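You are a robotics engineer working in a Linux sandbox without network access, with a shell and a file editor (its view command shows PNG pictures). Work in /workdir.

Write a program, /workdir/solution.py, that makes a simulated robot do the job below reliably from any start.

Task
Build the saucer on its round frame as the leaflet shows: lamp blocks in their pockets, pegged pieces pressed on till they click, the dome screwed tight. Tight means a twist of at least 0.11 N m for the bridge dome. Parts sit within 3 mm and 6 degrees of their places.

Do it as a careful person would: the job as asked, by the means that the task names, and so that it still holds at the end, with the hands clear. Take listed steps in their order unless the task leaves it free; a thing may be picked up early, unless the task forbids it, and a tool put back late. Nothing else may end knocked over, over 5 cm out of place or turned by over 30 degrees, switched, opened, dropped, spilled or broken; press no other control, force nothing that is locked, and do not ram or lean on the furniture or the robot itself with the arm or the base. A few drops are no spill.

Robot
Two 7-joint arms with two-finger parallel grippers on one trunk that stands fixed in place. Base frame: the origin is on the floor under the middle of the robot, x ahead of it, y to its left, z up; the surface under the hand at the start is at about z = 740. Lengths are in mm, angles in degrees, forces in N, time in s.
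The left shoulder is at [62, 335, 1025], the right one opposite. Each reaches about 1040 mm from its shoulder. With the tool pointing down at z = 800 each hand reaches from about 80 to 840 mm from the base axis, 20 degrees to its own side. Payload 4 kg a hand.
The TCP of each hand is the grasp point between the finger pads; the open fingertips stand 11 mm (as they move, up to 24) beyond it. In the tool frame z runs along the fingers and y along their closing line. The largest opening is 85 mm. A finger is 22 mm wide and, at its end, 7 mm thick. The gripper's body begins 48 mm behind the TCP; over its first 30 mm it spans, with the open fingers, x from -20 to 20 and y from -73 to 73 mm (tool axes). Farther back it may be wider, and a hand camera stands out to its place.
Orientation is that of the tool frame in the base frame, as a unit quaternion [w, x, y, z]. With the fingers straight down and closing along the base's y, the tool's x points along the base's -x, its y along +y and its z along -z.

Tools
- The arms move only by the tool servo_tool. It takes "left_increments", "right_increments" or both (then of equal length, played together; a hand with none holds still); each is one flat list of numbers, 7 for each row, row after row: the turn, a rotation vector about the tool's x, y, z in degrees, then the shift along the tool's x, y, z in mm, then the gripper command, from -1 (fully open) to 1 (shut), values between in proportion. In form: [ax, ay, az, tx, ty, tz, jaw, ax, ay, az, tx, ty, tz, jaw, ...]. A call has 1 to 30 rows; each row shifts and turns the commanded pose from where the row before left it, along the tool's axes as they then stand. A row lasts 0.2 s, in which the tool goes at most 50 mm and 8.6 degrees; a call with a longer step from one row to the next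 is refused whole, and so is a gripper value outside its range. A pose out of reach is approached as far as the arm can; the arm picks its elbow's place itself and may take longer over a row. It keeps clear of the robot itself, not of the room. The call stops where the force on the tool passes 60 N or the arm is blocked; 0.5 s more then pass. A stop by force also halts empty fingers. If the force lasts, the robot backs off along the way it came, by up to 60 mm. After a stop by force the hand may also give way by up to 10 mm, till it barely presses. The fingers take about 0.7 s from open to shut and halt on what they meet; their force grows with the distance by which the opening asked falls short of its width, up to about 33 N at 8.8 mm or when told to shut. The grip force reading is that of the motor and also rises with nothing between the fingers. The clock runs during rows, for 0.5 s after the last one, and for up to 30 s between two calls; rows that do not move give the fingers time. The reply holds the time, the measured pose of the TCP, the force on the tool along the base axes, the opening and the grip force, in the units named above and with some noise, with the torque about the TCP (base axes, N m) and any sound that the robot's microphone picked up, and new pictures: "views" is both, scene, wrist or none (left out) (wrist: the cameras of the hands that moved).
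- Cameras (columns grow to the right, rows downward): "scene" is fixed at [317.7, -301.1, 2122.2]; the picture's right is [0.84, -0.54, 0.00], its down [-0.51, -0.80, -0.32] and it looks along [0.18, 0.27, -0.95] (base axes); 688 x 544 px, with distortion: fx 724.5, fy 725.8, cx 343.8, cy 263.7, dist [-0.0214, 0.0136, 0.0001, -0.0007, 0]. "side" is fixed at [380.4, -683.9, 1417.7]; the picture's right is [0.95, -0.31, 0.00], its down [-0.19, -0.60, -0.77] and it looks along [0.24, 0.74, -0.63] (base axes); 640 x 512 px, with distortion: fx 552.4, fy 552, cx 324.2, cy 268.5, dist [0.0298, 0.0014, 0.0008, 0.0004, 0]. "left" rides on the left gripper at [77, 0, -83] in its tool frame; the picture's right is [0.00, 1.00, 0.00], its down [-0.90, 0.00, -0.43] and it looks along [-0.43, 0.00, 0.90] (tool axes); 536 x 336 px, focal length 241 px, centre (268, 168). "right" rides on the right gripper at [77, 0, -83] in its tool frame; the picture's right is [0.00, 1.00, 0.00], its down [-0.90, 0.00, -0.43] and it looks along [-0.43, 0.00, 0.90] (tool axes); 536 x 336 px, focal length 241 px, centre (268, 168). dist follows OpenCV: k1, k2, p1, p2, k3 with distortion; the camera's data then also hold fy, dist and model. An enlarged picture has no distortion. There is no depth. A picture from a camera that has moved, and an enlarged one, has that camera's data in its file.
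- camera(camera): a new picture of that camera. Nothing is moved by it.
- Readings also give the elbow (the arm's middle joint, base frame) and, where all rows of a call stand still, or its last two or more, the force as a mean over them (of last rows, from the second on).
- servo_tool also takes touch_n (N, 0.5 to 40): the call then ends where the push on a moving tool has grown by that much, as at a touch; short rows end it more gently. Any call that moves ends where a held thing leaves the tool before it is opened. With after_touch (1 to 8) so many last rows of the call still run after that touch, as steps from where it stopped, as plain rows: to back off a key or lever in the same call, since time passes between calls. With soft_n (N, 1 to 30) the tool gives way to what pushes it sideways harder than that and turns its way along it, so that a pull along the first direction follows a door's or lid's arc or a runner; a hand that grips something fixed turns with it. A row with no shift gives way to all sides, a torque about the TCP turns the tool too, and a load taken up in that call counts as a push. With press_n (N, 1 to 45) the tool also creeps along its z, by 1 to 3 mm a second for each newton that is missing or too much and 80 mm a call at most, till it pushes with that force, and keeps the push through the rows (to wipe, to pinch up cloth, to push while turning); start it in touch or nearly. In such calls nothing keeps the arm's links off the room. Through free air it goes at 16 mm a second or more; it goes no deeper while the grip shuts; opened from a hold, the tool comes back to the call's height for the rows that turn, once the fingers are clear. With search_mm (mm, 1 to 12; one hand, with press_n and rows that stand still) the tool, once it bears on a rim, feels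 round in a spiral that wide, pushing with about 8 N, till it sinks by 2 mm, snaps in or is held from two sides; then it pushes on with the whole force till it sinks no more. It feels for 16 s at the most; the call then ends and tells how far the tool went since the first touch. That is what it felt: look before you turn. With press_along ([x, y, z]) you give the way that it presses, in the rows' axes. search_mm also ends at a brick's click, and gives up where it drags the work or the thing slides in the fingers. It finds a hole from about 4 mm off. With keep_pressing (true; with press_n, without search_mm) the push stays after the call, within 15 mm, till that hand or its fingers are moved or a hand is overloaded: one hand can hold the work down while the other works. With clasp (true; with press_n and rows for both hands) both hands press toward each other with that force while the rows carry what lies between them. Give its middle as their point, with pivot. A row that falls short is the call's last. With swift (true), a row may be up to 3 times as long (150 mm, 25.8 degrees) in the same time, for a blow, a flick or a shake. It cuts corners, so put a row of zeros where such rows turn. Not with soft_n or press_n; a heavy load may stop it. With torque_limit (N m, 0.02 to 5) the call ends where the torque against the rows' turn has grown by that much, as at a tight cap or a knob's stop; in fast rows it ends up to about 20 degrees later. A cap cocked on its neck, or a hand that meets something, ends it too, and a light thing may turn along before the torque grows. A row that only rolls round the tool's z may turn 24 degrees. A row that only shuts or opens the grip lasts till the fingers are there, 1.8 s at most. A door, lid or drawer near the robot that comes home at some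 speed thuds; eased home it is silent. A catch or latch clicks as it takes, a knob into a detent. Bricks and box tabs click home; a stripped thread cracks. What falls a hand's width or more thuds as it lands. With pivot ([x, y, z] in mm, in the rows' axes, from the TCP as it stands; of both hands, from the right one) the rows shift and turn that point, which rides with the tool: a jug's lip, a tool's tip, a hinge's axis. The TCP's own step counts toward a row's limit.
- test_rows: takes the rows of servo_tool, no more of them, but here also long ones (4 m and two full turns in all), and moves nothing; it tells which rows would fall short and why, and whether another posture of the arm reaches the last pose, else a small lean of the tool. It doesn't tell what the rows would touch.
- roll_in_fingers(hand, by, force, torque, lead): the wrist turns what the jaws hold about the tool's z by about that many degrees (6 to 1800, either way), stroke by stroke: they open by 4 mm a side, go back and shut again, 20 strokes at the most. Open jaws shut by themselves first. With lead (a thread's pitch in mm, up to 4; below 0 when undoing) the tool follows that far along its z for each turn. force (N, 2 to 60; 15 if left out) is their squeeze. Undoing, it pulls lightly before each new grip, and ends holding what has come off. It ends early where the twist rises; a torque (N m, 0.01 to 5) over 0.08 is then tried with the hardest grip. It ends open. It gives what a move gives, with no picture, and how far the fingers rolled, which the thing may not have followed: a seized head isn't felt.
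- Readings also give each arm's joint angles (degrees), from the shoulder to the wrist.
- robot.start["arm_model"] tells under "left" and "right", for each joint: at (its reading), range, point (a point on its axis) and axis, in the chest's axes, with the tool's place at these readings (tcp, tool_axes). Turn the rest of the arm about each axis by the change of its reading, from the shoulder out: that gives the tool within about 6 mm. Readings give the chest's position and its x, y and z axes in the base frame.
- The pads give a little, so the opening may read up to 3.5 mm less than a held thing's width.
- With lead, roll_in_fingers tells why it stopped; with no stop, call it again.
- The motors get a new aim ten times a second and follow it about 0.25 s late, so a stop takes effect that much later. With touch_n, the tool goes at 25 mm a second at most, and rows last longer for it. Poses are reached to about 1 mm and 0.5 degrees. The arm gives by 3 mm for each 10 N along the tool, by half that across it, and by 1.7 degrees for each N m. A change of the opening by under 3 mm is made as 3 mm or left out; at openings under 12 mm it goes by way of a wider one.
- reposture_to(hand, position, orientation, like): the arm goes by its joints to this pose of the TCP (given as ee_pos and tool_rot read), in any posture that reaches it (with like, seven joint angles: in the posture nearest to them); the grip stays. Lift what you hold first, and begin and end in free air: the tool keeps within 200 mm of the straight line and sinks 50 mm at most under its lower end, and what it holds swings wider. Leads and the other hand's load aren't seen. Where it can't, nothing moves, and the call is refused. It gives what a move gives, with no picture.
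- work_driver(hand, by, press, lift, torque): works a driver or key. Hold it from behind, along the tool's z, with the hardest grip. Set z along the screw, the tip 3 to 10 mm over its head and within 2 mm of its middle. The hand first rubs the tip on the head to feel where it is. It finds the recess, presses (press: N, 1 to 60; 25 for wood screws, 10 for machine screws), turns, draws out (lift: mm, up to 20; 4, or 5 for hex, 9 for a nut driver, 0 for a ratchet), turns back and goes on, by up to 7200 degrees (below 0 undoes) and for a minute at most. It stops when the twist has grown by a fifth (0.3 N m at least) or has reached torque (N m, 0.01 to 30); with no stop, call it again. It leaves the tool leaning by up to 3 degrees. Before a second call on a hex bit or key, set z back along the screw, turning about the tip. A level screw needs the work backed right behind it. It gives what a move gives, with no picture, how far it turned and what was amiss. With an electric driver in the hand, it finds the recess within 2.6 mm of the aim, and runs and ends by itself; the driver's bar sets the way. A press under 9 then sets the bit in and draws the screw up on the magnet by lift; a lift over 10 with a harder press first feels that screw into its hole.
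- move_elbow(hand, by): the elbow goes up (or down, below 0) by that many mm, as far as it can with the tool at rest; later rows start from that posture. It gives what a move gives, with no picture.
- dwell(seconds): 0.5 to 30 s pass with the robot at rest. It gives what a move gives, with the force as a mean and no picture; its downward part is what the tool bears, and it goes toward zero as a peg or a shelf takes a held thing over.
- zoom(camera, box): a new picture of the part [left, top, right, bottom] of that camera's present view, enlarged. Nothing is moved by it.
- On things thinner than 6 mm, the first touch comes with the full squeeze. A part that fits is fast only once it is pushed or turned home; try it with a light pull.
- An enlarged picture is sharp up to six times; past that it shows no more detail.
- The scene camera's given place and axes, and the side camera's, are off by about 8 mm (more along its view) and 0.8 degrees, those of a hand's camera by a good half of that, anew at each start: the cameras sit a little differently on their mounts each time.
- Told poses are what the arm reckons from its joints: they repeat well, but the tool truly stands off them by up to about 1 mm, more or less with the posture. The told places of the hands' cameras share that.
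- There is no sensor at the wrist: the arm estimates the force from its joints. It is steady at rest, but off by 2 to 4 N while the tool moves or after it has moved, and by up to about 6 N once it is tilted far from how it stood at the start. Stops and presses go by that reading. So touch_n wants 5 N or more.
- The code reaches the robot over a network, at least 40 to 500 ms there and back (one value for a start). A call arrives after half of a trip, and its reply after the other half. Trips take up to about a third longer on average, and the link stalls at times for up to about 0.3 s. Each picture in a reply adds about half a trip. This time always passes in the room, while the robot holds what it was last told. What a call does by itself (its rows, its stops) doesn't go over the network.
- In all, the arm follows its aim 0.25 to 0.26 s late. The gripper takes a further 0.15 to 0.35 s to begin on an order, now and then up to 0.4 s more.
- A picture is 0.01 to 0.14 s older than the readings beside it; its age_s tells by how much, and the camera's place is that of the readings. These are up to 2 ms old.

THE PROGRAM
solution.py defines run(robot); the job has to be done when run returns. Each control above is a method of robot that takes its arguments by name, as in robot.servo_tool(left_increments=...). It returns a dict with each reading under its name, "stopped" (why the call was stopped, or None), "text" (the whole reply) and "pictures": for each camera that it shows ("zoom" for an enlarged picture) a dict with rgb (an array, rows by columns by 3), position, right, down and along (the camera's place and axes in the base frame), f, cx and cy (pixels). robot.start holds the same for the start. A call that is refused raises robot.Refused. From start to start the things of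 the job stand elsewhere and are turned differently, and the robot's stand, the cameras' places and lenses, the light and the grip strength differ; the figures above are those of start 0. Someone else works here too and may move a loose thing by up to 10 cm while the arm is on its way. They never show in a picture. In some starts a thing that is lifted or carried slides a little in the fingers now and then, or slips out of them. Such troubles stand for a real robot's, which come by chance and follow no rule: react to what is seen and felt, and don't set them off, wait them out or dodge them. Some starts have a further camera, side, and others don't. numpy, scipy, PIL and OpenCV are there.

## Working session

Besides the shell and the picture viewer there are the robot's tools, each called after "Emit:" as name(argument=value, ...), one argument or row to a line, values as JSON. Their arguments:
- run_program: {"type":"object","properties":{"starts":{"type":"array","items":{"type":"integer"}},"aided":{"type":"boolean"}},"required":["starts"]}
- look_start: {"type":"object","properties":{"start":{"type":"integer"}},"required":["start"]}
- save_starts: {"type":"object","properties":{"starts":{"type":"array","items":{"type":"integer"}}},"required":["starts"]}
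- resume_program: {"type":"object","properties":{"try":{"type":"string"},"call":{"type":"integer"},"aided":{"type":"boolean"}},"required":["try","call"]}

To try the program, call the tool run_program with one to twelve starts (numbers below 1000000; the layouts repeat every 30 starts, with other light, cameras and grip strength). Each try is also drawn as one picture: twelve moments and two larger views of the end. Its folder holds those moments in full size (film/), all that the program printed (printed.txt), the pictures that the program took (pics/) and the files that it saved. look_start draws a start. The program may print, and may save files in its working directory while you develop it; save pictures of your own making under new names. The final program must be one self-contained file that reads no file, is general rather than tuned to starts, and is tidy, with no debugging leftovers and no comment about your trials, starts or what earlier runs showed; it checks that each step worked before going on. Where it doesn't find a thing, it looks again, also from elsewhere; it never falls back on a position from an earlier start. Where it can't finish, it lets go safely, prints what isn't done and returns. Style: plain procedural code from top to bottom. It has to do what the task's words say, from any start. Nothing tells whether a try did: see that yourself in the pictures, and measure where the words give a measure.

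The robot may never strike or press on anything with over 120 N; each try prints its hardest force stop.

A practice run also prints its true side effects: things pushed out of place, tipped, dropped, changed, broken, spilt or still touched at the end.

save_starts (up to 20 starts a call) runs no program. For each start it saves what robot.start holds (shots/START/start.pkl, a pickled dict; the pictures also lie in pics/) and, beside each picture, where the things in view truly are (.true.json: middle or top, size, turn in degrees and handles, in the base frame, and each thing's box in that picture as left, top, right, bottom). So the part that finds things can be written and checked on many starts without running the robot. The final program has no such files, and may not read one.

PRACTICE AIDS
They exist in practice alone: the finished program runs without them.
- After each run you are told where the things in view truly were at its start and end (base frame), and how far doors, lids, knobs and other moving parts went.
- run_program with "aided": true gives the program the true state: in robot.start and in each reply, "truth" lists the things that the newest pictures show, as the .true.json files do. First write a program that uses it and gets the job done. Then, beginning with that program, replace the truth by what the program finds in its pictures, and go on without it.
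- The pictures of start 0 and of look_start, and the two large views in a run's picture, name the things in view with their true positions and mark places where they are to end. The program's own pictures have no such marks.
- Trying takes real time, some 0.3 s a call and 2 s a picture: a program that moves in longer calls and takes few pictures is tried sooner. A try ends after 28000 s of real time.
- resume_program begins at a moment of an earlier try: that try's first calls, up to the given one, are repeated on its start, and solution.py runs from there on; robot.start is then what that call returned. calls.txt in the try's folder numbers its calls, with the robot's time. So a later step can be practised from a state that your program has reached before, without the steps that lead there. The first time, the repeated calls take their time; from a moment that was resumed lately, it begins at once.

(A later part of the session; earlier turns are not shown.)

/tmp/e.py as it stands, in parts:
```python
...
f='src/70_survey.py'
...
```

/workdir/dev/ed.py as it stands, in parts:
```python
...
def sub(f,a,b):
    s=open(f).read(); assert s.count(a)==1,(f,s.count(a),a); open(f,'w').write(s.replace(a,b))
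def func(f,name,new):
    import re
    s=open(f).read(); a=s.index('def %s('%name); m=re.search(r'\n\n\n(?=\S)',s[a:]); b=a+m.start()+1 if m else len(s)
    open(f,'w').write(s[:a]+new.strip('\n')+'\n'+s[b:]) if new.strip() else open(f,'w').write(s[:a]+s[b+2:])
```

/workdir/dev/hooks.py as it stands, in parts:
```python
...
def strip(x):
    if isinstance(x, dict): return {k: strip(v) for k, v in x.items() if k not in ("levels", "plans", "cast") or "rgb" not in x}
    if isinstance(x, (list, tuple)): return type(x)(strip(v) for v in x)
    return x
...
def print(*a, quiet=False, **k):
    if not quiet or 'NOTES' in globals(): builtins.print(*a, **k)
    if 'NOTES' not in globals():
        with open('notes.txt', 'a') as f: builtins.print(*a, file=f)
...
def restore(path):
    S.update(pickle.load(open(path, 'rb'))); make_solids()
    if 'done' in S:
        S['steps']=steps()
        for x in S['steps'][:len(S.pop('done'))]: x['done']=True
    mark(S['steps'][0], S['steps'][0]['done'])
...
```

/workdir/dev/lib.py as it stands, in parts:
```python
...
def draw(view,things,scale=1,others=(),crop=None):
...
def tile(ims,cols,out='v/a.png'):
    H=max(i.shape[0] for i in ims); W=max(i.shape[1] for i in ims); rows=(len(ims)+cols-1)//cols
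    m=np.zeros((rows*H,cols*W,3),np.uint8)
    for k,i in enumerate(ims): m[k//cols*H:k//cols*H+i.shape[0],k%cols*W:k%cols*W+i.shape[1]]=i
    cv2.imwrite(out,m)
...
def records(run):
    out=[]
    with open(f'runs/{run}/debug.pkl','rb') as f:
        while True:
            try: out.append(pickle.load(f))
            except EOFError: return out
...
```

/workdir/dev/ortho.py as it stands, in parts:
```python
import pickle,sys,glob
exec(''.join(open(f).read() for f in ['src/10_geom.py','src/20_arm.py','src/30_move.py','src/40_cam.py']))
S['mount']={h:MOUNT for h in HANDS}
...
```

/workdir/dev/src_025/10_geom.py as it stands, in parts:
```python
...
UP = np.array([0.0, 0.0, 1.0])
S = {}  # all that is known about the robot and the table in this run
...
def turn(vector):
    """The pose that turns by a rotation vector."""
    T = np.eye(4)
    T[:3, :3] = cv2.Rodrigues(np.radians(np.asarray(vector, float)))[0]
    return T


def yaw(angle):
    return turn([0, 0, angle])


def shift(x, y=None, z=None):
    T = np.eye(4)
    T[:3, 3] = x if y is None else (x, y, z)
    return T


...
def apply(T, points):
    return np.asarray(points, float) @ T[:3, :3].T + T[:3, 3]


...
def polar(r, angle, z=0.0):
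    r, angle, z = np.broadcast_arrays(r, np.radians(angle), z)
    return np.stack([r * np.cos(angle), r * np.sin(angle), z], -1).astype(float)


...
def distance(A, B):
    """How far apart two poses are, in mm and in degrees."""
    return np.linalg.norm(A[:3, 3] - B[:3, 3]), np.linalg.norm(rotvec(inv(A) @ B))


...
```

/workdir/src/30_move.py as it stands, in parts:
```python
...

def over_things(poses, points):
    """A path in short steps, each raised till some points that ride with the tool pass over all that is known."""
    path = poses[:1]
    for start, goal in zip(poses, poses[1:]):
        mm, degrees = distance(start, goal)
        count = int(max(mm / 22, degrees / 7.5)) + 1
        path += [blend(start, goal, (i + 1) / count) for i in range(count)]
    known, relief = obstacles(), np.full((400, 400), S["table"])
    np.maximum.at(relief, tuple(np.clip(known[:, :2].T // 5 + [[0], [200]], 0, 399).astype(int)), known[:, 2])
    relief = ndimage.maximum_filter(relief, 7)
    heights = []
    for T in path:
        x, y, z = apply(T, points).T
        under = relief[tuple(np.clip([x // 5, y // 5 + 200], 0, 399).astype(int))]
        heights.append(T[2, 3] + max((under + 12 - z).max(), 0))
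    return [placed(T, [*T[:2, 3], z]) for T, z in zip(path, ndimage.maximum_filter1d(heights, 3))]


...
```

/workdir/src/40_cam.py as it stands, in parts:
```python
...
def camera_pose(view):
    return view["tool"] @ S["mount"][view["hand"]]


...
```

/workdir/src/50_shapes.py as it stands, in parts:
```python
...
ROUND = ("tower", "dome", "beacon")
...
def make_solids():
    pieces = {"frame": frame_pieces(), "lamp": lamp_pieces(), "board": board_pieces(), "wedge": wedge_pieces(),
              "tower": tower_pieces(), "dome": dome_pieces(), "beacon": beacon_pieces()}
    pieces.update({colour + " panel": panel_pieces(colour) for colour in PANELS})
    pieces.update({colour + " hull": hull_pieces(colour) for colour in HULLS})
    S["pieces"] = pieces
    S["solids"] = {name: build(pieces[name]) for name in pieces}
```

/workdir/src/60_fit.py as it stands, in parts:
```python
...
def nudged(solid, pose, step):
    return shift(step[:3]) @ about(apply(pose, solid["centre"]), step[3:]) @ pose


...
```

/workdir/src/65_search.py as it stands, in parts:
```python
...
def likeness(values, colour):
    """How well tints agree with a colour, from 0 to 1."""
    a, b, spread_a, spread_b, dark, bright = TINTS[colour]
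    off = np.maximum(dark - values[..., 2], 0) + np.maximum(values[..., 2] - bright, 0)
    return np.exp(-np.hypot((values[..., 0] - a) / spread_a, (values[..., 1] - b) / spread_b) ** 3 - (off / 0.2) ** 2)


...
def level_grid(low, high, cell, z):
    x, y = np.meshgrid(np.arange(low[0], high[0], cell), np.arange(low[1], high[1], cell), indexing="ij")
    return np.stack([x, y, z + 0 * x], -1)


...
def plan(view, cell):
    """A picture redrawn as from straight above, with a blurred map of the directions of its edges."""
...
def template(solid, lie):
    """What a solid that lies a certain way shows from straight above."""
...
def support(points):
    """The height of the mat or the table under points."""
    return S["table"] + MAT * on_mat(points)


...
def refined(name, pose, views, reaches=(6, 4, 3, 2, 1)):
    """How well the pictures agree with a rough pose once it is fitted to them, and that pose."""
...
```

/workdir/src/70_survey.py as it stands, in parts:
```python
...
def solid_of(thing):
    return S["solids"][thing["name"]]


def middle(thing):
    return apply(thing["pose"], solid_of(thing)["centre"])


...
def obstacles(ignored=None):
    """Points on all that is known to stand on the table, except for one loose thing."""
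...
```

```bash
cd /workdir && cat dev/lib.py; cat dev/resume.py; cat dev/t46.py; ls runs/030_start716 runs/030_start716/pics | head -60; grep -n "wedge\|left the tool" runs/030_start716/calls.txt | head; tail -5 runs/030_start716/calls.txt | cut -c1-200
```

```text
import pickle,sys,glob,time,json,os
os.chdir('/workdir')
exec(compile(''.join(open(f).read() for f in sorted(glob.glob('src/*.py'))),'solution_dev','exec'))
np.set_printoptions(precision=2,suppress=True,linewidth=160)
S['mount']={h:MOUNT for h in HANDS}
S['table']=740.0
def old_view(f,hand='right',gap=85):
    p=pickle.load(open(f,'rb'))
    p=p[0] if isinstance(p,(tuple,list)) else p
    told=shift(p['position']); told[:3,:3]=Rotation.from_matrix(np.stack([p['right'],p['down'],p['along']],1)).as_matrix()
    return dict(hand=hand,tool=told@inv(MOUNT),gap=gap,f=p['f'],rgb=p['rgb'],centre=np.array([p['cx'],p['cy']])-.5)
def draw(view,things,scale=1,others=(),crop=None):
    im=cv2.resize(view['rgb'][:,:,::-1],None,fx=scale,fy=scale,interpolation=cv2.INTER_CUBIC).copy()
    al=[]
    for solid,pose in things:
        e=visible_edges(solid,pose,view,others,most=5000)
        for (u,v),c in zip(project(view,apply(pose,e[0])),e[2]):
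            al.append((u*scale,v*scale))
            cv2.circle(im,(int(((u+.5)*scale-.5)*16),int(((v+.5)*scale-.5)*16)),12,(255,0,255) if c>.6 else (255,255,0),-1,cv2.LINE_AA,4)
    if crop and al:
        c=((np.min(al,0)+np.max(al,0))/2).astype(int); im=cv2.getRectSubPix(im,crop,(float(c[0]),float(c[1])))
    return im
def tile(ims,cols,out='v/a.png'):
    H=max(i.shape[0] for i in ims); W=max(i.shape[1] for i in ims); rows=(len(ims)+cols-1)//cols
    m=np.zeros((rows*H,cols*W,3),np.uint8)
    for k,i in enumerate(ims): m[k//cols*H:k//cols*H+i.shape[0],k%cols*W:k%cols*W+i.shape[1]]=i
    cv2.imwrite(out,m)
def show(T): return '%s yaw %.1f tilt %.1f'%(np.round(T[:3,3],2),heading(T[:3,0]),angle_between(T[:3,2],UP))
SURV=(18,20,22,23,26,4,5,21,28,29,15,11)
def truth(s): return json.load(open(f'shots/{s%30}/pics/000_scene.true.json'))['things']
def tname(n):
    w=n.split()
    return w[0]+' panel' if 'panel' in n else w[0]+' hull' if 'hull' in n else 'lamp' if 'lamp' in n else 'tower' if 'tower' in n else n
def tpose(t):
    n=tname(t['name']); a=90+PANELS[n.split()[0]] if 'panel' in n else 90+HULLS[n.split()[0]] if 'hull' in n else 0
    p=apply(yaw(a),S['solids'][n]['points']); c=(p.min(0)+p.max(0))/2
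    return shift(t['centre'])@yaw(t['yaw'])@shift(-c)@yaw(a)
def best_views(V,p,k=3,margin=30):
    out=[]
    for v in V:
        uv=project(v,p)
        if (uv>margin).all() and (uv<np.array([536,336])-margin).all(): out.append((np.hypot(*(camera_pose(v)[:2,3]-p[:2])),v))
    return [v for d,v in sorted(out,key=lambda x:x[0])[:k]]
NOTES=1
exec(open('dev/hooks.py').read())
def keep(*a): pass
S.update(bad_grips=[],steps=steps(),loose=[],leaflet=np.zeros((0,3)),busy=set())
def records(run):
    out=[]
    with open(f'runs/{run}/debug.pkl','rb') as f:
        while True:
            try: out.append(pickle.load(f))
            except EOFError: return out
def arms(s):
    read_arms(pickle.load(open(f'shots/{s%30}/start.pkl','rb')))
    S["parked"] = {hand: arm_line(hand, posture(hand, parking(hand))) for hand in HANDS}

import glob
def run(robot):
    now = robot.start['time']
    files = [f for f in glob.glob('/workdir/runs/%s*/cp*.pkl' % FROM) if abs(pickle.load(open(f, 'rb'))['time'] - now) < 0.35]
    print(files, now)
    S.clear(); restore(files[0]); S.update(robot=robot, reply=dict(robot.start))
    last = ndone() + NSTEPS
    prepare()
    while steps_left() and steps_left()[0]["chances"] > 0 and ndone() < last:
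        checkpoint(steps_left()[0])
        install(steps_left()[0])
        if S["popped"]:
            review()
    for hand in sorted(S["busy"]):
        attempt(park, hand)
    print("done", ndone())
def prepare(): pass
exec(open('dev/lib.py').read())
for run in sys.argv[1:]:
    make_solids(); restore(f'runs/{run}/cp00.pkl'); arms(int(run.split('start')[1])); done=0
    R=records(run); last={}
    for r in R:
        if r[0] in('inspect','pregrasp') and r[-1]['done']!=done:
            done=r[-1]['done']; restore(f'runs/{run}/cp%02d.pkl'%done)
        if r[0]=='inspect':
            name,views=r[1:3]; score,pose=r[3][0]; solid=S['solids'][name]
            if .45<score<.75:
                t=time.process_time()
                s2,p2=max([refined(name,st,views) for st in other_lies(name,pose)],key=lambda e:e[0])
                print(run,name,'%.2f -> %.2f'%(score,s2),apply(pose,solid['centre']),'tilt %.0f -> %.0f'%(tilt(pose),tilt(p2)),'moved %.1f'%np.linalg.norm(apply(pose,solid['centre'])-apply(p2,solid['centre'])),'cpu %.1f'%(time.process_time()-t))
                if s2>.75: score,pose=s2,p2
            if score>.62: last[name]=levelled(solid,fit(solid,pose,views,(1,.5),(1,1,1,3,3,3))[0],15 if name=='dome' else 5)
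        if r[0]=='pregrasp' and r[1] in last:
            name,view,old=r[1:4]; solid=S['solids'][name]
            m0=fit(solid,old,[view],(.5,),(.1,.1,.1,.1,.1,.1))[1]
            p,m,_=best_fit(solid,around(last[name],2.5),[view],(3,2,1,.5),(2,2,.7,.5,.5,3))
            d=apply(p,solid['centre'])-apply(old,solid['centre'])
            if abs(m-m0)>.07 or np.linalg.norm(d)>1 or m<.6: print('    pregrasp',run,name,'%.2f -> %.2f'%(m0,m),d, 'z %.1f'%apply(p,solid['centre'])[2])
runs/030_start716:
calls.txt
cp00.pkl
cp01.pkl
cp02.pkl
cp03.pkl
cp04.pkl
cp05.pkl
cp06.pkl
cp07.pkl
cp08.pkl
cp09.pkl
cp10.pkl
cp11.pkl
cp12.pkl
cp13.pkl
cp14.pkl
cp15.pkl
cp16.pkl
debug.pkl
elbows.txt
film
film.png
notes.txt
pics
printed.txt
solution.py
state.pkl

runs/030_start716/pics:
000_left.json
000_left.png
000_right.json
000_right.png
000_scene.json
000_scene.png
000_side.json
000_side.png
006_zoom.json
006_zoom.png
007_zoom.json
007_zoom.png
009_zoom.json
009_zoom.png
010_zoom.json
010_zoom.png
013_zoom.json
013_zoom.png
014_zoom.json
014_zoom.png
018_zoom.json
018_zoom.png
019_zoom.json
019_zoom.png
021_zoom.json
021_zoom.png
022_zoom.json
022_zoom.png
025_zoom.json
025_zoom.png
809 1685.5 s zoom
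810 1687.9 s servo_tool
811 1688.0 s zoom
812 1697.0 s move_elbow
813 1701.0 s servo_tool
```

```bash
cd /workdir && cat > dev/t50.py <<'E'
exec(open('dev/lib.py').read())
ims=[]
for run in ('030_start716','030_start778'):
    make_solids(); restore(f'runs/{run}/cp16.pkl')
    R=[r for r in records(run) if r[0]=='inspect' and r[1]=='wedge']
    print(run,[(i,round(float(r[3][0][0]),2),apply(r[3][0][1],S['solids']['wedge']['centre']).round().tolist()) for i,r in enumerate(R)])
    for i in ((3,4) if run.endswith('716') else (4,7)):
        r=R[i]
        for v in r[2]: ims.append(draw(v,[(S['solids']['wedge'],r[3][0][1])]))
tile(ims,2)
E
OMP_NUM_THREADS=1 python3 dev/t50.py
```

```text
030_start716 [(0, 0.52, [432.0, -382.0, 759.0]), (1, 0.9, [415.0, -394.0, 756.0]), (2, 0.84, [415.0, -394.0, 756.0]), (3, 0.9, [369.0, -160.0, 771.0]), (4, 0.13, [369.0, -161.0, 771.0]), (5, 0.61, [480.0, -60.0, 788.0]), (6, 0.57, [485.0, -50.0, 802.0]), (7, 0.58, [485.0, -50.0, 780.0]), (8, 0.57, [411.0, 78.0, 808.0]), (9, 0.51, [552.0, 81.0, 792.0]), (10, 0.48, [481.0, -64.0, 790.0]), (11, 0.56, [419.0, 76.0, 813.0]), (12, 0.57, [550.0, 63.0, 774.0]), (13, 0.6, [485.0, -62.0, 779.0]), (14, 0.59, [485.0, -51.0, 801.0]), (15, 0.52, [480.0, -59.0, 788.0]), (16, 0.52, [499.0, -4.0, 797.0]), (17, 0.48, [536.0, 75.0, 791.0]), (18, 0.6, [480.0, -60.0, 787.0]), (19, 0.5, [481.0, -66.0, 791.0]), (20, 0.51, [533.0, 47.0, 791.0]), (21, 0.53, [551.0, 63.0, 774.0]), (22, 0.62, [486.0, -70.0, 782.0]), (23, 0.61, [480.0, -59.0, 788.0]), (24, 0.57, [485.0, -62.0, 777.0]), (25, 0.58, [485.0, -61.0, 779.0]), (26, 0.5, [563.0, 80.0, 790.0]), (27, 0.56, [412.0, 75.0, 808.0])]
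030_start778 [(0, 0.88, [382.0, -334.0, 771.0]), (1, 0.9, [383.0, -336.0, 771.0]), (2, 0.18, [385.0, -336.0, 772.0]), (3, 0.57, [589.0, -88.0, 777.0]), (4, 0.65, [591.0, -109.0, 777.0]), (5, 0.61, [593.0, -108.0, 773.0]), (6, 0.63, [589.0, -86.0, 774.0]), (7, 0.64, [588.0, -88.0, 770.0]), (8, 0.63, [590.0, -86.0, 774.0]), (9, 0.65, [588.0, -86.0, 770.0]), (10, 0.67, [593.0, -95.0, 769.0]), (11, 0.62, [605.0, -112.0, 780.0]), (12, 0.6, [584.0, -121.0, 780.0]), (13, 0.58, [596.0, -93.0, 773.0]), (14, 0.26, [635.0, -603.0, 762.0]), (15, 0.54, [596.0, -92.0, 775.0]), (16, 0.54, [593.0, -21.0, 794.0]), (17, 0.56, [455.0, -8.0, 804.0]), (18, 0.59, [584.0, -120.0, 778.0]), (19, 0.53, [580.0, -102.0, 778.0]), (20, 0.52, [600.0, -93.0, 777.0]), (21, 0.61, [597.0, -115.0, 778.0]), (22, 0.57, [609.0, -20.0, 792.0]), (23, 0.57, [573.0, -30.0, 804.0]), (24, 0.61, [606.0, -112.0, 778.0]), (25, 0.28, [818.0, -596.0, 773.0]), (26, 0.21, [716.0, -605.0, 772.0]), (27, 0.59, [584.0, -121.0, 779.0]), (28, 0.58, [609.0, -110.0, 780.0]), (29, 0.57, [584.0, -36.0, 800.0]), (30, 0.56, [469.0, -19.0, 813.0]), (31, 0.59, [584.0, -121.0, 780.0]), (32, 0.57, [597.0, -93.0, 775.0]), (33, 0.56, [603.0, 11.0, 774.0]), (34, 0.55, [600.0, 13.0, 775.0])]
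```

View /workdir/v/a.png

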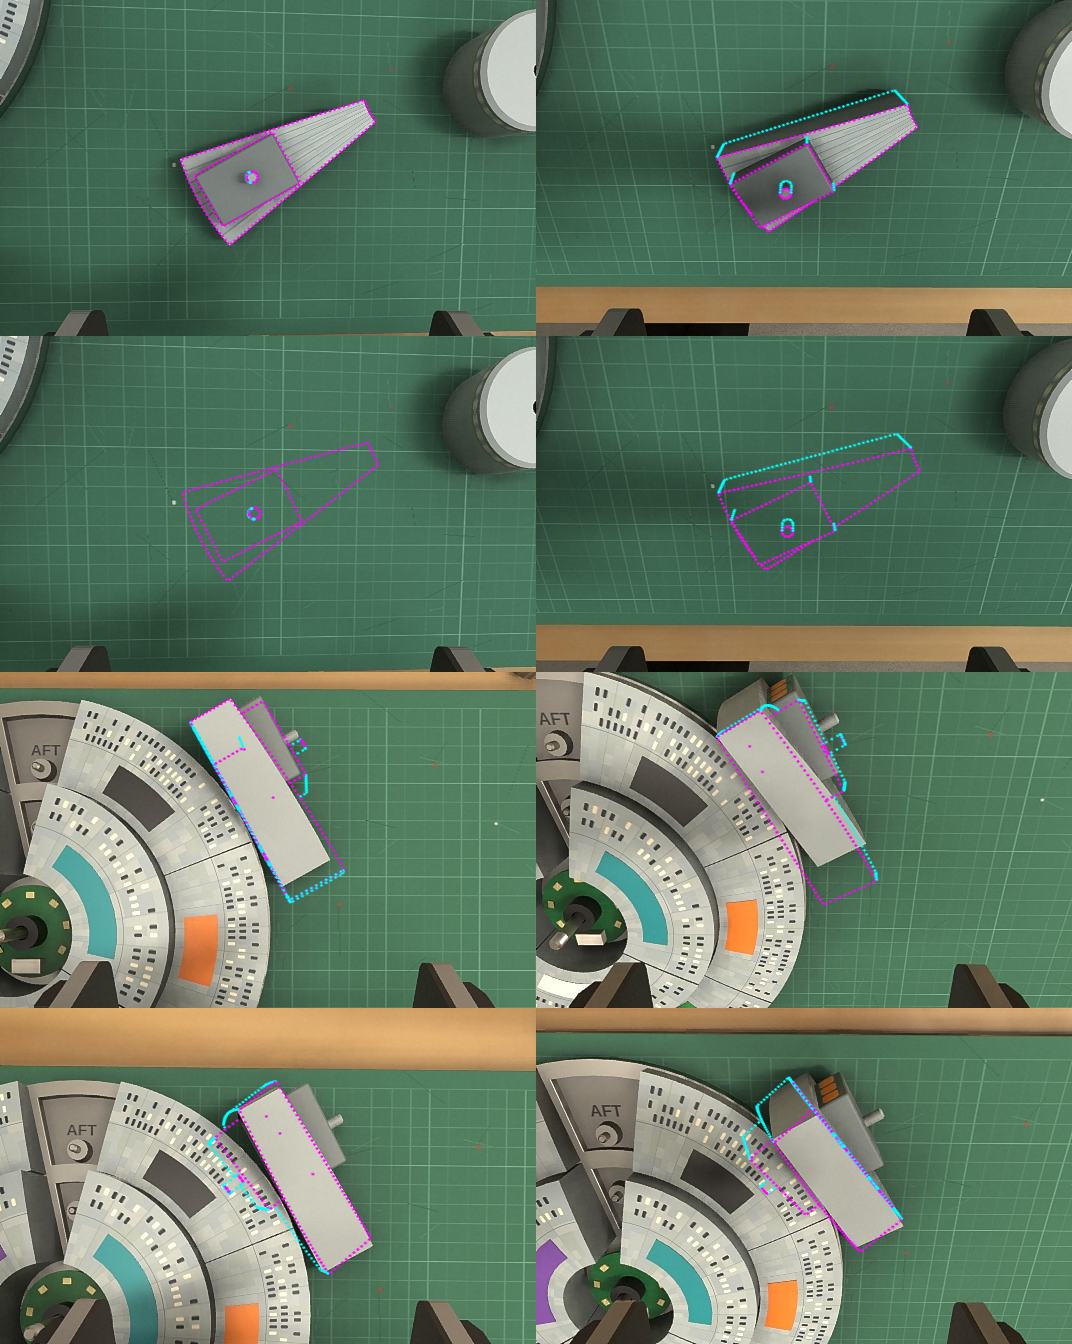

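```bash
cd /workdir && cat > dev/t51.py <<'E'
exec(open('dev/lib.py').read())
ims=[]
rng=np.random.default_rng(0)
for run,ii in (('030_start716',(5,6,7)),('030_start778',(4,7,11))):
    make_solids(); restore(f'runs/{run}/cp16.pkl')
    R=[r for r in records(run) if r[0]=='inspect' and r[1]=='wedge']
    solid=S['solids']['wedge']
    for i in ii:
        r=R[i]; views=r[2]; found=list(r[3]); t=time.process_time(); hist=[]
        for n in range(400):
            found.sort(key=lambda e:-e[0])
            k=int(rng.integers(0,min(8,len(found))))
            st=nudged(solid,found[k][1],rng.normal(size=6)*[5,5,8,15,15,12])
            s,p=refined('wedge',st,views)
            same=[j for j,f in enumerate(found) if distance(f[1]@shift(solid['centre']),p@shift(solid['centre']))[0]<3 and distance(f[1],p)[1]<8]
            if not same: found.append((s,p))
            elif s>found[same[0]][0]: found[same[0]]=(s,p)
            if n%40==0: hist.append(round(float(max(f[0] for f in found)),2))
        found.sort(key=lambda e:-e[0]); s,p=found[0]
        print(run,i,hist,round(s,2),apply(p,solid['centre']),p[2,:3],'cpu',time.process_time()-t)
        if i!=ii[-1]:
          for v in r[2]: ims.append(draw(v,[(solid,p)]))
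tile(ims,2)
E
OMP_NUM_THREADS=1 python3 dev/t51.py
```

```text
030_start716 5 [0.61, 0.9, 0.9, 0.9, 0.9, 0.9, 0.9, 0.9, 0.9, 0.9] 0.9 [480.98 -62.22 787.71] [-0.58  0.06  0.81] cpu 28.828114775
030_start716 6 [0.57, 0.6, 0.65, 0.66, 0.68, 0.68, 0.68, 0.68, 0.68, 0.68] 0.68 [482.45 -34.58 798.77] [ 0.71  0.7  -0.11] cpu 31.146162368000002
030_start716 7 [0.58, 0.58, 0.61, 0.61, 0.61, 0.61, 0.61, 0.61, 0.61, 0.61] 0.61 [485.02 -53.97 784.15] [-0.21 -0.98 -0.02] cpu 32.181238326
030_start778 4 [0.66, 0.92, 0.92, 0.92, 0.92, 0.92, 0.92, 0.92, 0.92, 0.92] 0.92 [ 598.25 -105.79  765.61] [0.2  0.98 0.03] cpu 32.863165365
030_start778 7 [0.64, 0.65, 0.65, 0.65, 0.66, 0.66, 0.66, 0.66, 0.66, 0.66] 0.66 [595.63 -82.06 777.32] [ 0.29 -0.95  0.13] cpu 34.40356216899998
030_start778 11 [0.62, 0.81, 0.9, 0.9, 0.9, 0.9, 0.9, 0.9, 0.9, 0.9] 0.9 [ 603.02 -108.93  766.18] [ 0.18  0.96 -0.19] cpu 31.689246053999995
```

View /workdir/v/a.png

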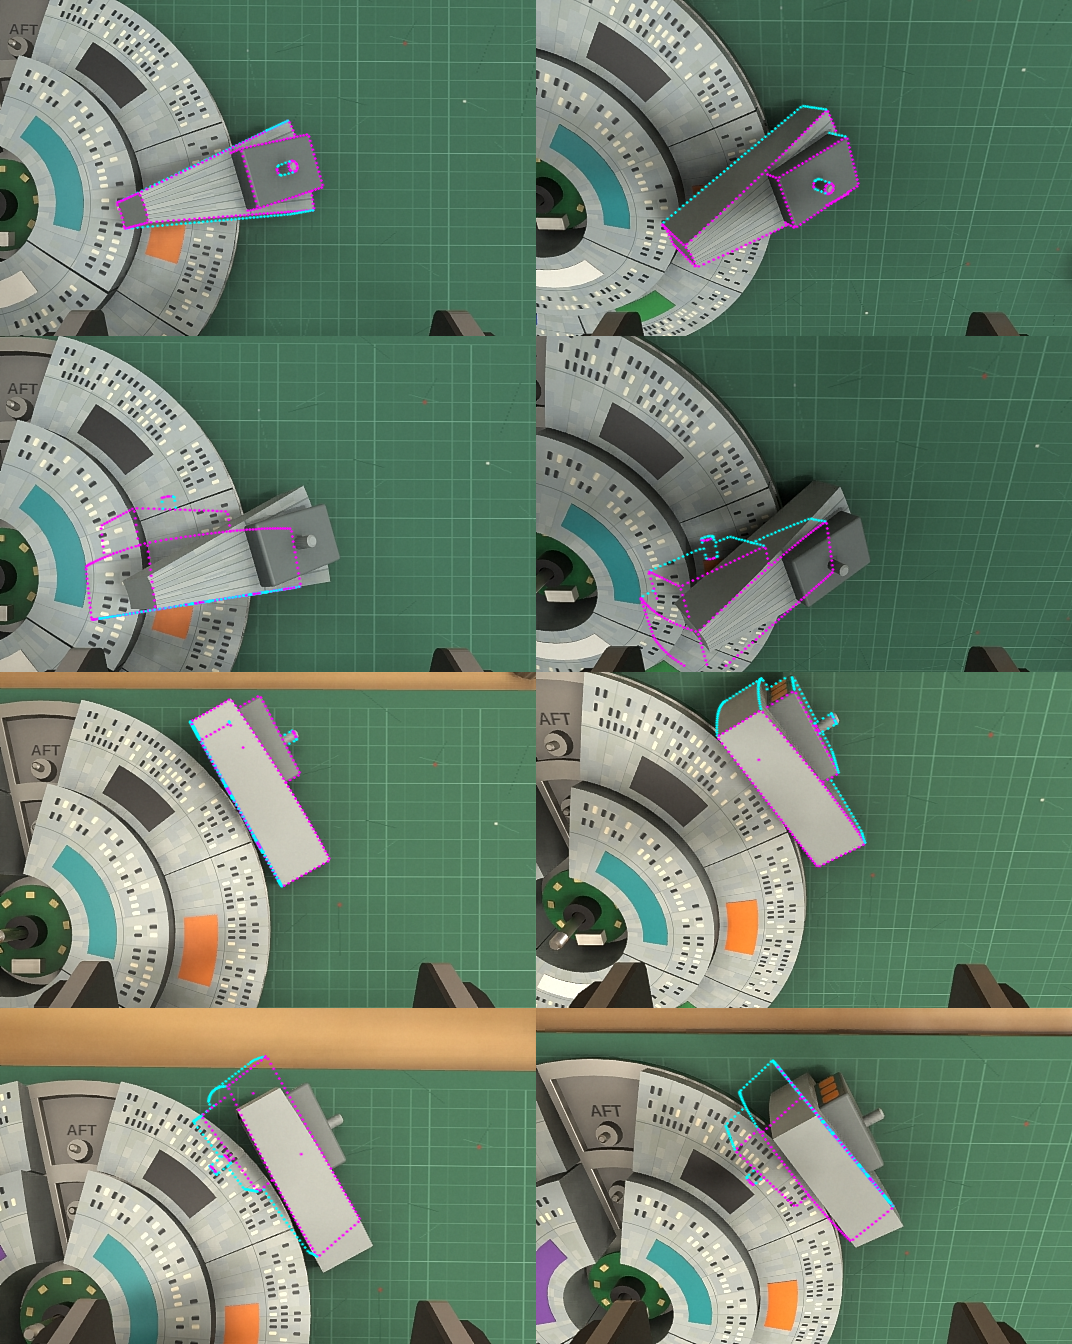

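```bash
cd /workdir && cp -r src dev/src_030 && grep -c "other lies" runs/030_*/notes.txt; cat > dev/tum.py <<'E'
def relief(ignored=None):
    """A function that gives the height of the table, or of what is known to stand on it, under points."""
    grid = level_grid((0, -1000), (1200, 1000), 4.0, 0.0)
    heights, known = support(grid), obstacles(ignored)

    def cells(points):
        return tuple(np.clip((points[..., i] - grid[0, 0, i]) / 4 + 0.5, 0, grid.shape[i] - 1).astype(int) for i in (0, 1))

    np.maximum.at(heights, cells(known), known[:, 2])
    return lambda points: heights[cells(points)]

def all_lies(name):
    """Turns from upright that cover every way in which a thing may come to rest."""
    step = np.clip(np.degrees(15 / S["solids"][name]["size"]), 15, 25)
    lies = []
    for pitch in np.linspace(0, 180, int(180 / step) + 1):
        count = 1 if name in ROUND else int(360 / step * np.sin(np.radians(pitch))) + 1
        lies += [turn([0, pitch, 0]) @ yaw(360 * i / count) for i in range(count)]
    return lies

def tumbled(thing, views, reach):
    name, solid, found = thing["name"], solid_of(thing), []
    cell, under = 1.0 if solid["size"] < 25 else 2.0, relief(thing)
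    places = level_grid(middle(thing) - reach, middle(thing) + reach, 1.5 * cell, 0.0).reshape(-1, 3)
    places = places[np.hypot(*(places - middle(thing))[:, :2].T) < reach]
    flats = [plan(view, cell) for view in views]
    maps = [{"edges": f["field"][..., 0] + 1j * f["field"][..., 1], **{c: likeness(f["tints"], c) * f["shown"] for c in solid["areas"]}} for f in flats]
    for lie in all_lies(name):
        shape = template(solid, lie)
        body = apply(shape["pose"], solid["points"][::len(solid["points"]) // 60])
        best = []
        for angle in np.arange(0, 360, min(15, 300 * cell / solid["size"])):
            feet = apply(yaw(angle), body)
            at = places + UP * ((under(places[:, None] + feet) - feet[:, 2]).max(1, keepdims=True) - cell)
            scores = 0
            for view, flat, m in zip(views, flats, maps):
                eye = camera_pose(view)[:3, 3]
                def look(image, points):
                    rays = (at - eye).astype(np.float32)[:, None] + apply(yaw(angle), points).astype(np.float32)
                    k = (flat["corner"][2] - eye[2]) / cell / rays[..., 2]
                    i, j = (np.clip(rays[..., a] * k + ((eye - flat["corner"])[a] / cell + 0.5), 0, image.shape[a] - 1).astype(int) for a in (0, 1))
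                    return image[i, j]
                wave = np.exp(-2j * np.radians(shape["angles"] + angle)).astype(np.complex64)
                scores = scores + (look(m["edges"], shape["edges"]) @ wave).real / len(wave)
                scores = scores + CW*np.mean([look(m[c], spots[::2]).mean(1) for c, spots in shape["spots"].items()] or [0], 0)
            k = np.argmax(scores)
            best.append((scores[k] / len(views), shift(at[k]) @ yaw(angle) @ shape["pose"]))
        found += sorted(best, key=lambda e: -e[0])[:3]
    return sorted(found, key=lambda e: -e[0])
CW=.5
E
cat > dev/t52.py <<'E'
exec(open('dev/lib.py').read()); exec(open('dev/tum.py').read())
for run,ii in (('030_start716',(5,6,7)),('030_start778',(4,7,11))):
    make_solids(); restore(f'runs/{run}/cp16.pkl'); S['loose']=[t for t in S['loose'] if t['name']!='wedge']
    R=[r for r in records(run) if r[0]=='inspect' and r[1]=='wedge']
    solid=S['solids']['wedge']
    for i in ii:
        r=R[i]; views=r[2]; t=time.process_time()
        G=tumbled(dict(name='wedge',pose=r[3][0][1]),views,40); t1=time.process_time()
        F=[refined('wedge',p,views) for s,p in G[:60]]
        print(run,i,len(G),'cpu %.1f %.1f'%(t1-t,time.process_time()-t1),[(k,round(float(G[k][0]),2),round(float(f[0]),2)) for k,f in enumerate(F) if f[0]>.72][:6],'top',G[0][0],G[59][0],max(f[0] for f in F),flush=True)
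E
OMP_NUM_THREADS=1 python3 dev/t52.py
```

```text
runs/030_start716/notes.txt:25
runs/030_start747/notes.txt:0
runs/030_start778/notes.txt:29
runs/030_start809/notes.txt:1
runs/030_start816/notes.txt:1
runs/030_start842/notes.txt:3
runs/030_start887/notes.txt:2
runs/030_start911/notes.txt:0
030_start716 5 567 cpu 28.3 3.9 [(5, 0.83, 0.9), (9, 0.81, 0.9), (10, 0.81, 0.9), (15, 0.77, 0.9), (23, 0.75, 0.9)] top 0.88719267 0.7196858 0.9030398133828701
030_start716 6 567 cpu 26.6 3.6 [(5, 0.81, 0.89), (7, 0.8, 0.89), (13, 0.78, 0.89), (21, 0.75, 0.89), (42, 0.73, 0.89), (50, 0.72, 0.89)] top 0.8709017 0.71637 0.8943930656236733
030_start716 7 567 cpu 24.0 3.4 [(13, 0.71, 0.85), (35, 0.7, 0.85), (41, 0.7, 0.85)] top 0.8975549 0.68190277 0.8506696266650217
030_start778 4 567 cpu 22.2 3.1 [(0, 1.2, 0.92), (2, 1.16, 0.91), (3, 1.08, 0.92), (5, 1.04, 0.92), (6, 1.01, 0.92), (8, 0.98, 0.91)] top 1.2006985 0.8230047 0.9174665719598835
030_start778 7 567 cpu 23.8 3.5 [(0, 1.26, 0.93), (3, 1.11, 0.93), (4, 1.07, 0.93), (5, 1.05, 0.93), (6, 1.02, 0.93), (8, 0.99, 0.93)] top 1.2636642 0.8239402 0.9281457962176766
030_start778 11 567 cpu 25.1 3.6 [(0, 1.31, 0.9), (1, 1.3, 0.9), (4, 1.16, 0.89), (7, 1.11, 0.83), (8, 1.1, 0.86), (16, 1.04, 0.9)] top 1.3138549 0.90512437 0.896817669694897
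```

```bash
cd /workdir && cat > dev/t53.py <<'E'
import re,glob,collections,numpy as np
# final accepted inspect scores that were followed by a successful grasp
good=collections.defaultdict(list)
for f in sorted(glob.glob('runs/0[23]*/notes.txt')):
    if int(f[5:8])<23: continue
    L=open(f).read().splitlines()
    for i,l in enumerate(L):
        m=re.match(r'\s+inspect (.*) (left|right) ([\d.]+) ',l)
        if not m: continue
        ok=False
        for k in L[i+1:i+9]:
            if k.strip().startswith('inspect') or not k.startswith(' '): break
            if k.strip().startswith('held') and float(k.split()[2])>.6: ok=True
        if ok: good[m.group(1).split()[-1]].append((float(m.group(3)),f[5:-10]))
for k,v in good.items():
    v.sort(); print(k,len(v),v[:6],np.percentile([a for a,b in v],[5,50]))
E
python3 dev/t53.py; grep -h -B3 "left the tool" runs/0[12]*/notes.txt runs/030*/notes.txt | grep "left the tool" | cut -c1-70 | sort | uniq -c
```

```text
panel 227 [(0.77, '030_start747'), (0.81, '027_start623'), (0.83, '023_start17'), (0.83, '025_start13'), (0.83, '026_start63'), (0.83, '027_start464')] [0.84 0.9 ]
hull 117 [(0.77, '027_start302'), (0.77, '027_start302'), (0.8, '027_start302'), (0.86, '023_start17'), (0.87, '025_start16'), (0.87, '030_start809')] [0.878 0.93 ]
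wedge 43 [(0.67, '027_start302'), (0.73, '030_start842'), (0.74, '023_start2'), (0.74, '025_start18'), (0.79, '025_start20'), (0.81, '025_start18')] [0.74 0.88]
tower 35 [(0.82, '024_start16'), (0.82, '025_start16'), (0.85, '026_start159'), (0.86, '024_start4'), (0.87, '025_start0'), (0.87, '027_start655')] [0.841 0.92 ]
dome 48 [(0.69, '026_start95'), (0.76, '024_start16'), (0.76, '024_start2'), (0.76, '027_start302'), (0.77, '026_start159'), (0.78, '025_start16')] [0.76 0.83]
lamp 255 [(0.65, '027_start623'), (0.69, '025_start16'), (0.71, '025_start16'), (0.73, '027_start302'), (0.74, '027_start302'), (0.74, '027_start655')] [0.78 0.88]
board 33 [(0.69, '027_start302'), (0.7, '025_start16'), (0.75, '026_start159'), (0.78, '025_start0'), (0.79, '025_start24'), (0.79, '026_start63')] [0.73 0.87]
beacon 38 [(0.67, '026_start127'), (0.67, '026_start159'), (0.67, '026_start95'), (0.67, '027_start302'), (0.72, '030_start809'), (0.73, '030_start816')] [0.67 0.78]
      1     !! stopped servo_tool stopped in row 13 (left hand): the held thin
      1     !! stopped servo_tool stopped in row 2 (right hand): the held thin
      2     !! stopped servo_tool stopped in row 20 (right hand): the held thi
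      1     !! stopped servo_tool stopped in row 23 (right hand): the held thi
      1     !! stopped servo_tool stopped in row 3 (left hand): the held thing
      1     !! stopped servo_tool stopped in row 4 (right hand): the held thin
      2     !! stopped servo_tool stopped in row 5 (left hand): the held thing
      1     !! stopped servo_tool stopped in row 6 (right hand): the held thin
      2     !! stopped servo_tool stopped in row 8 (left hand): the held thing
      1     lowered stopped in row 5 (left hand): the held thing left the tool
```

```bash
cd /workdir && cat dev/ed.py && cat > /tmp/e.py <<'E'
exec(open('dev/ed.py').read())
sub('src/30_move.py','''def over_things(poses, points):''','''def relief(known, cell, spread):
    """A function that tells how high some known points stand under other points, within a spread of cells."""
    heights = np.full((2000 // cell, 2000 // cell), S["table"])

    def cells(points):
        return tuple(np.clip((points[..., i] + 1000 * i) / cell, 0, len(heights) - 1).astype(int) for i in (0, 1))

    np.maximum.at(heights, cells(known), known[:, 2])
    heights = ndimage.maximum_filter(heights, spread)
    return lambda points: heights[cells(points)]


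def over_things(poses, points):''')
sub('src/30_move.py','''    known, relief = obstacles(), np.full((400, 400), S["table"])
    np.maximum.at(relief, tuple(np.clip(known[:, :2].T // 5 + [[0], [200]], 0, 399).astype(int)), known[:, 2])
    relief = ndimage.maximum_filter(relief, 7)
    heights = []
    for T in path:
        x, y, z = apply(T, points).T
        under = relief[tuple(np.clip([x // 5, y // 5 + 200], 0, 399).astype(int))]
        heights.append(T[2, 3] + max((under + 12 - z).max(), 0))
''','''    under = relief(obstacles(), 5, 7)
    heights = [T[2, 3] + max((under(apply(T, points)) + 12 - apply(T, points)[:, 2]).max(), 0) for T in path]
''')
func('src/65_search.py','other_lies','''def all_lies(name):
    """Turns from upright that cover every way in which a thing may come to rest."""
    step, lies = np.clip(np.degrees(15 / S["solids"][name]["size"]), 15, 25), []
    for pitch in np.linspace(0, 180, int(180 / step) + 1):
        count = 1 if name in ROUND else int(360 / step * np.sin(np.radians(pitch))) + 1
        lies += [turn([0, pitch, 0]) @ yaw(360 * i / count) for i in range(count)]
    return lies


def plan_reader(view, cell, colours):
    """A function that reads a plan's edges or the likeness of a colour at points of any height."""
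    flat, eye = plan(view, cell), camera_pose(view)[:3, 3]
    maps = {colour: (likeness(flat["tints"], colour) * flat["shown"]).astype(np.float32) for colour in colours}
    x, y, z = (eye - flat["corner"]) / cell
    to_cells = np.array([[0, -z, y], [-z, 0, x], [0, 0, 1]]) @ shift(-eye)[:3]
    return lambda what, points: cv2.remap(maps.get(what, flat["field"]), cv2.perspectiveTransform(points, to_cells),
                                          None, cv2.INTER_LINEAR)


def tumbled_guesses(thing, views, reach):
    """Rough poses of a thing near its last place, whichever way up it rests on what is there.  The best come first."""
    solid, centre, found = solid_of(thing), middle(thing), []
    cell = 1.0 if solid["size"] < 25 else 2.0
    places = level_grid(centre - reach, centre + reach, cell + 1, 0.0).reshape(-1, 3)
    places = places[np.hypot(*(places - centre)[:, :2].T) < reach].astype(np.float32)
    around_it = level_grid(centre - 2 * reach - 60, centre + 2 * reach + 60, 2.0, 0.0).reshape(-1, 3)
    under = relief(np.concatenate([obstacles(thing), around_it + support(around_it)[:, None] * UP]), 4, 1)
    readers = [plan_reader(view, cell, solid["areas"]) for view in views]
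    for lie in all_lies(thing["name"]):
        shape, options = template(solid, lie), []
        body = apply(shape["pose"], solid["points"][::len(solid["points"]) // 50])
        for angle in np.arange(0, 360, min(18, 300 * cell / solid["size"])):
            def at_places(points):
                return places[:, None] + apply(yaw(angle), points).astype(np.float32)

            places[:, 2] = (under(at_places(body)) - body[:, 2]).max(1) - cell
            wave = polar(1, -2 * (shape["angles"] + angle))[:, :2].ravel() * np.tile([1, -1], len(shape["angles"]))
            edges = at_places(shape["edges"])
            scores = sum(read("edges", edges).reshape(len(places), -1) @ wave.astype(np.float32) for read in readers)
            scores = scores / len(shape["edges"]) + sum(
                read(colour, at_places(spots[::3])).mean(1) / len(shape["spots"]) / 2
                for colour, spots in shape["spots"].items() for read in readers)
            options.append((scores.max(), shift(places[np.argmax(scores)]) @ yaw(angle) @ shape["pose"]))
        found += sorted(options, key=lambda option: -option[0])[:3]
    return [pose for _, pose in sorted(found, key=lambda guess: -guess[0])]
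''')
sub('src/65_search.py','''wave = polar(1, -2 * (shape["angles"] + angle))[:, :2].ravel() * np.tile([1, -1], len(shape["angles"]))''','''wave = polar(1, 2 * (shape["angles"] + angle))[:, :2].ravel()''')
E
python3 /tmp/e.py; cat > dev/t52.py <<'E'
exec(open('dev/lib.py').read())
for run,ii in (('030_start716',(5,6,7)),('030_start778',(4,7,11))):
    make_solids(); restore(f'runs/{run}/cp16.pkl'); S['loose']=[t for t in S['loose'] if t['name']!='wedge']
    R=[r for r in records(run) if r[0]=='inspect' and r[1]=='wedge']
    solid=S['solids']['wedge']
    for i in ii:
        r=R[i]; views=r[2]; t=time.process_time()
        G=tumbled_guesses(dict(name='wedge',pose=r[3][0][1]),views,40); t1=time.process_time()
        F=[refined('wedge',p,views) for p in G[:60]]
        print(run,i,len(G),'cpu %.1f %.1f'%(t1-t,time.process_time()-t1),[(k,round(float(f[0]),2)) for k,f in enumerate(F) if f[0]>.72][:6],max(f[0] for f in F),flush=True)
E
OMP_NUM_THREADS=1 python3 dev/t52.py
```

```text
import os; os.chdir('/workdir')
def sub(f,a,b):
    s=open(f).read(); assert s.count(a)==1,(f,s.count(a),a); open(f,'w').write(s.replace(a,b))
def func(f,name,new):
    import re
    s=open(f).read(); a=s.index('def %s('%name); m=re.search(r'\n\n\n(?=\S)',s[a:]); b=a+m.start()+1 if m else len(s)
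    open(f,'w').write(s[:a]+new.strip('\n')+'\n'+s[b:]) if new.strip() else open(f,'w').write(s[:a]+s[b+2:])
030_start716 5 567 cpu 16.7 3.1 [(11, 0.9), (13, 0.9), (26, 0.9), (54, 0.86)] 0.9012041734353932
030_start716 6 567 cpu 17.2 3.5 [(15, 0.89), (26, 0.89), (37, 0.89)] 0.8943729145817573
030_start716 7 567 cpu 18.2 3.5 [(28, 0.85), (49, 0.85)] 0.8506581967454183
030_start778 4 567 cpu 18.3 3.5 [(0, 0.92), (1, 0.91), (2, 0.92), (4, 0.92), (6, 0.91), (8, 0.91)] 0.9179620560233719
030_start778 7 567 cpu 17.6 3.4 [(0, 0.93), (1, 0.93), (4, 0.93), (5, 0.93), (6, 0.93), (7, 0.93)] 0.9283807717606972
030_start778 11 567 cpu 17.8 3.5 [(0, 0.9), (3, 0.89), (4, 0.89), (5, 0.9), (9, 0.9), (10, 0.89)] 0.8973040127871365
```

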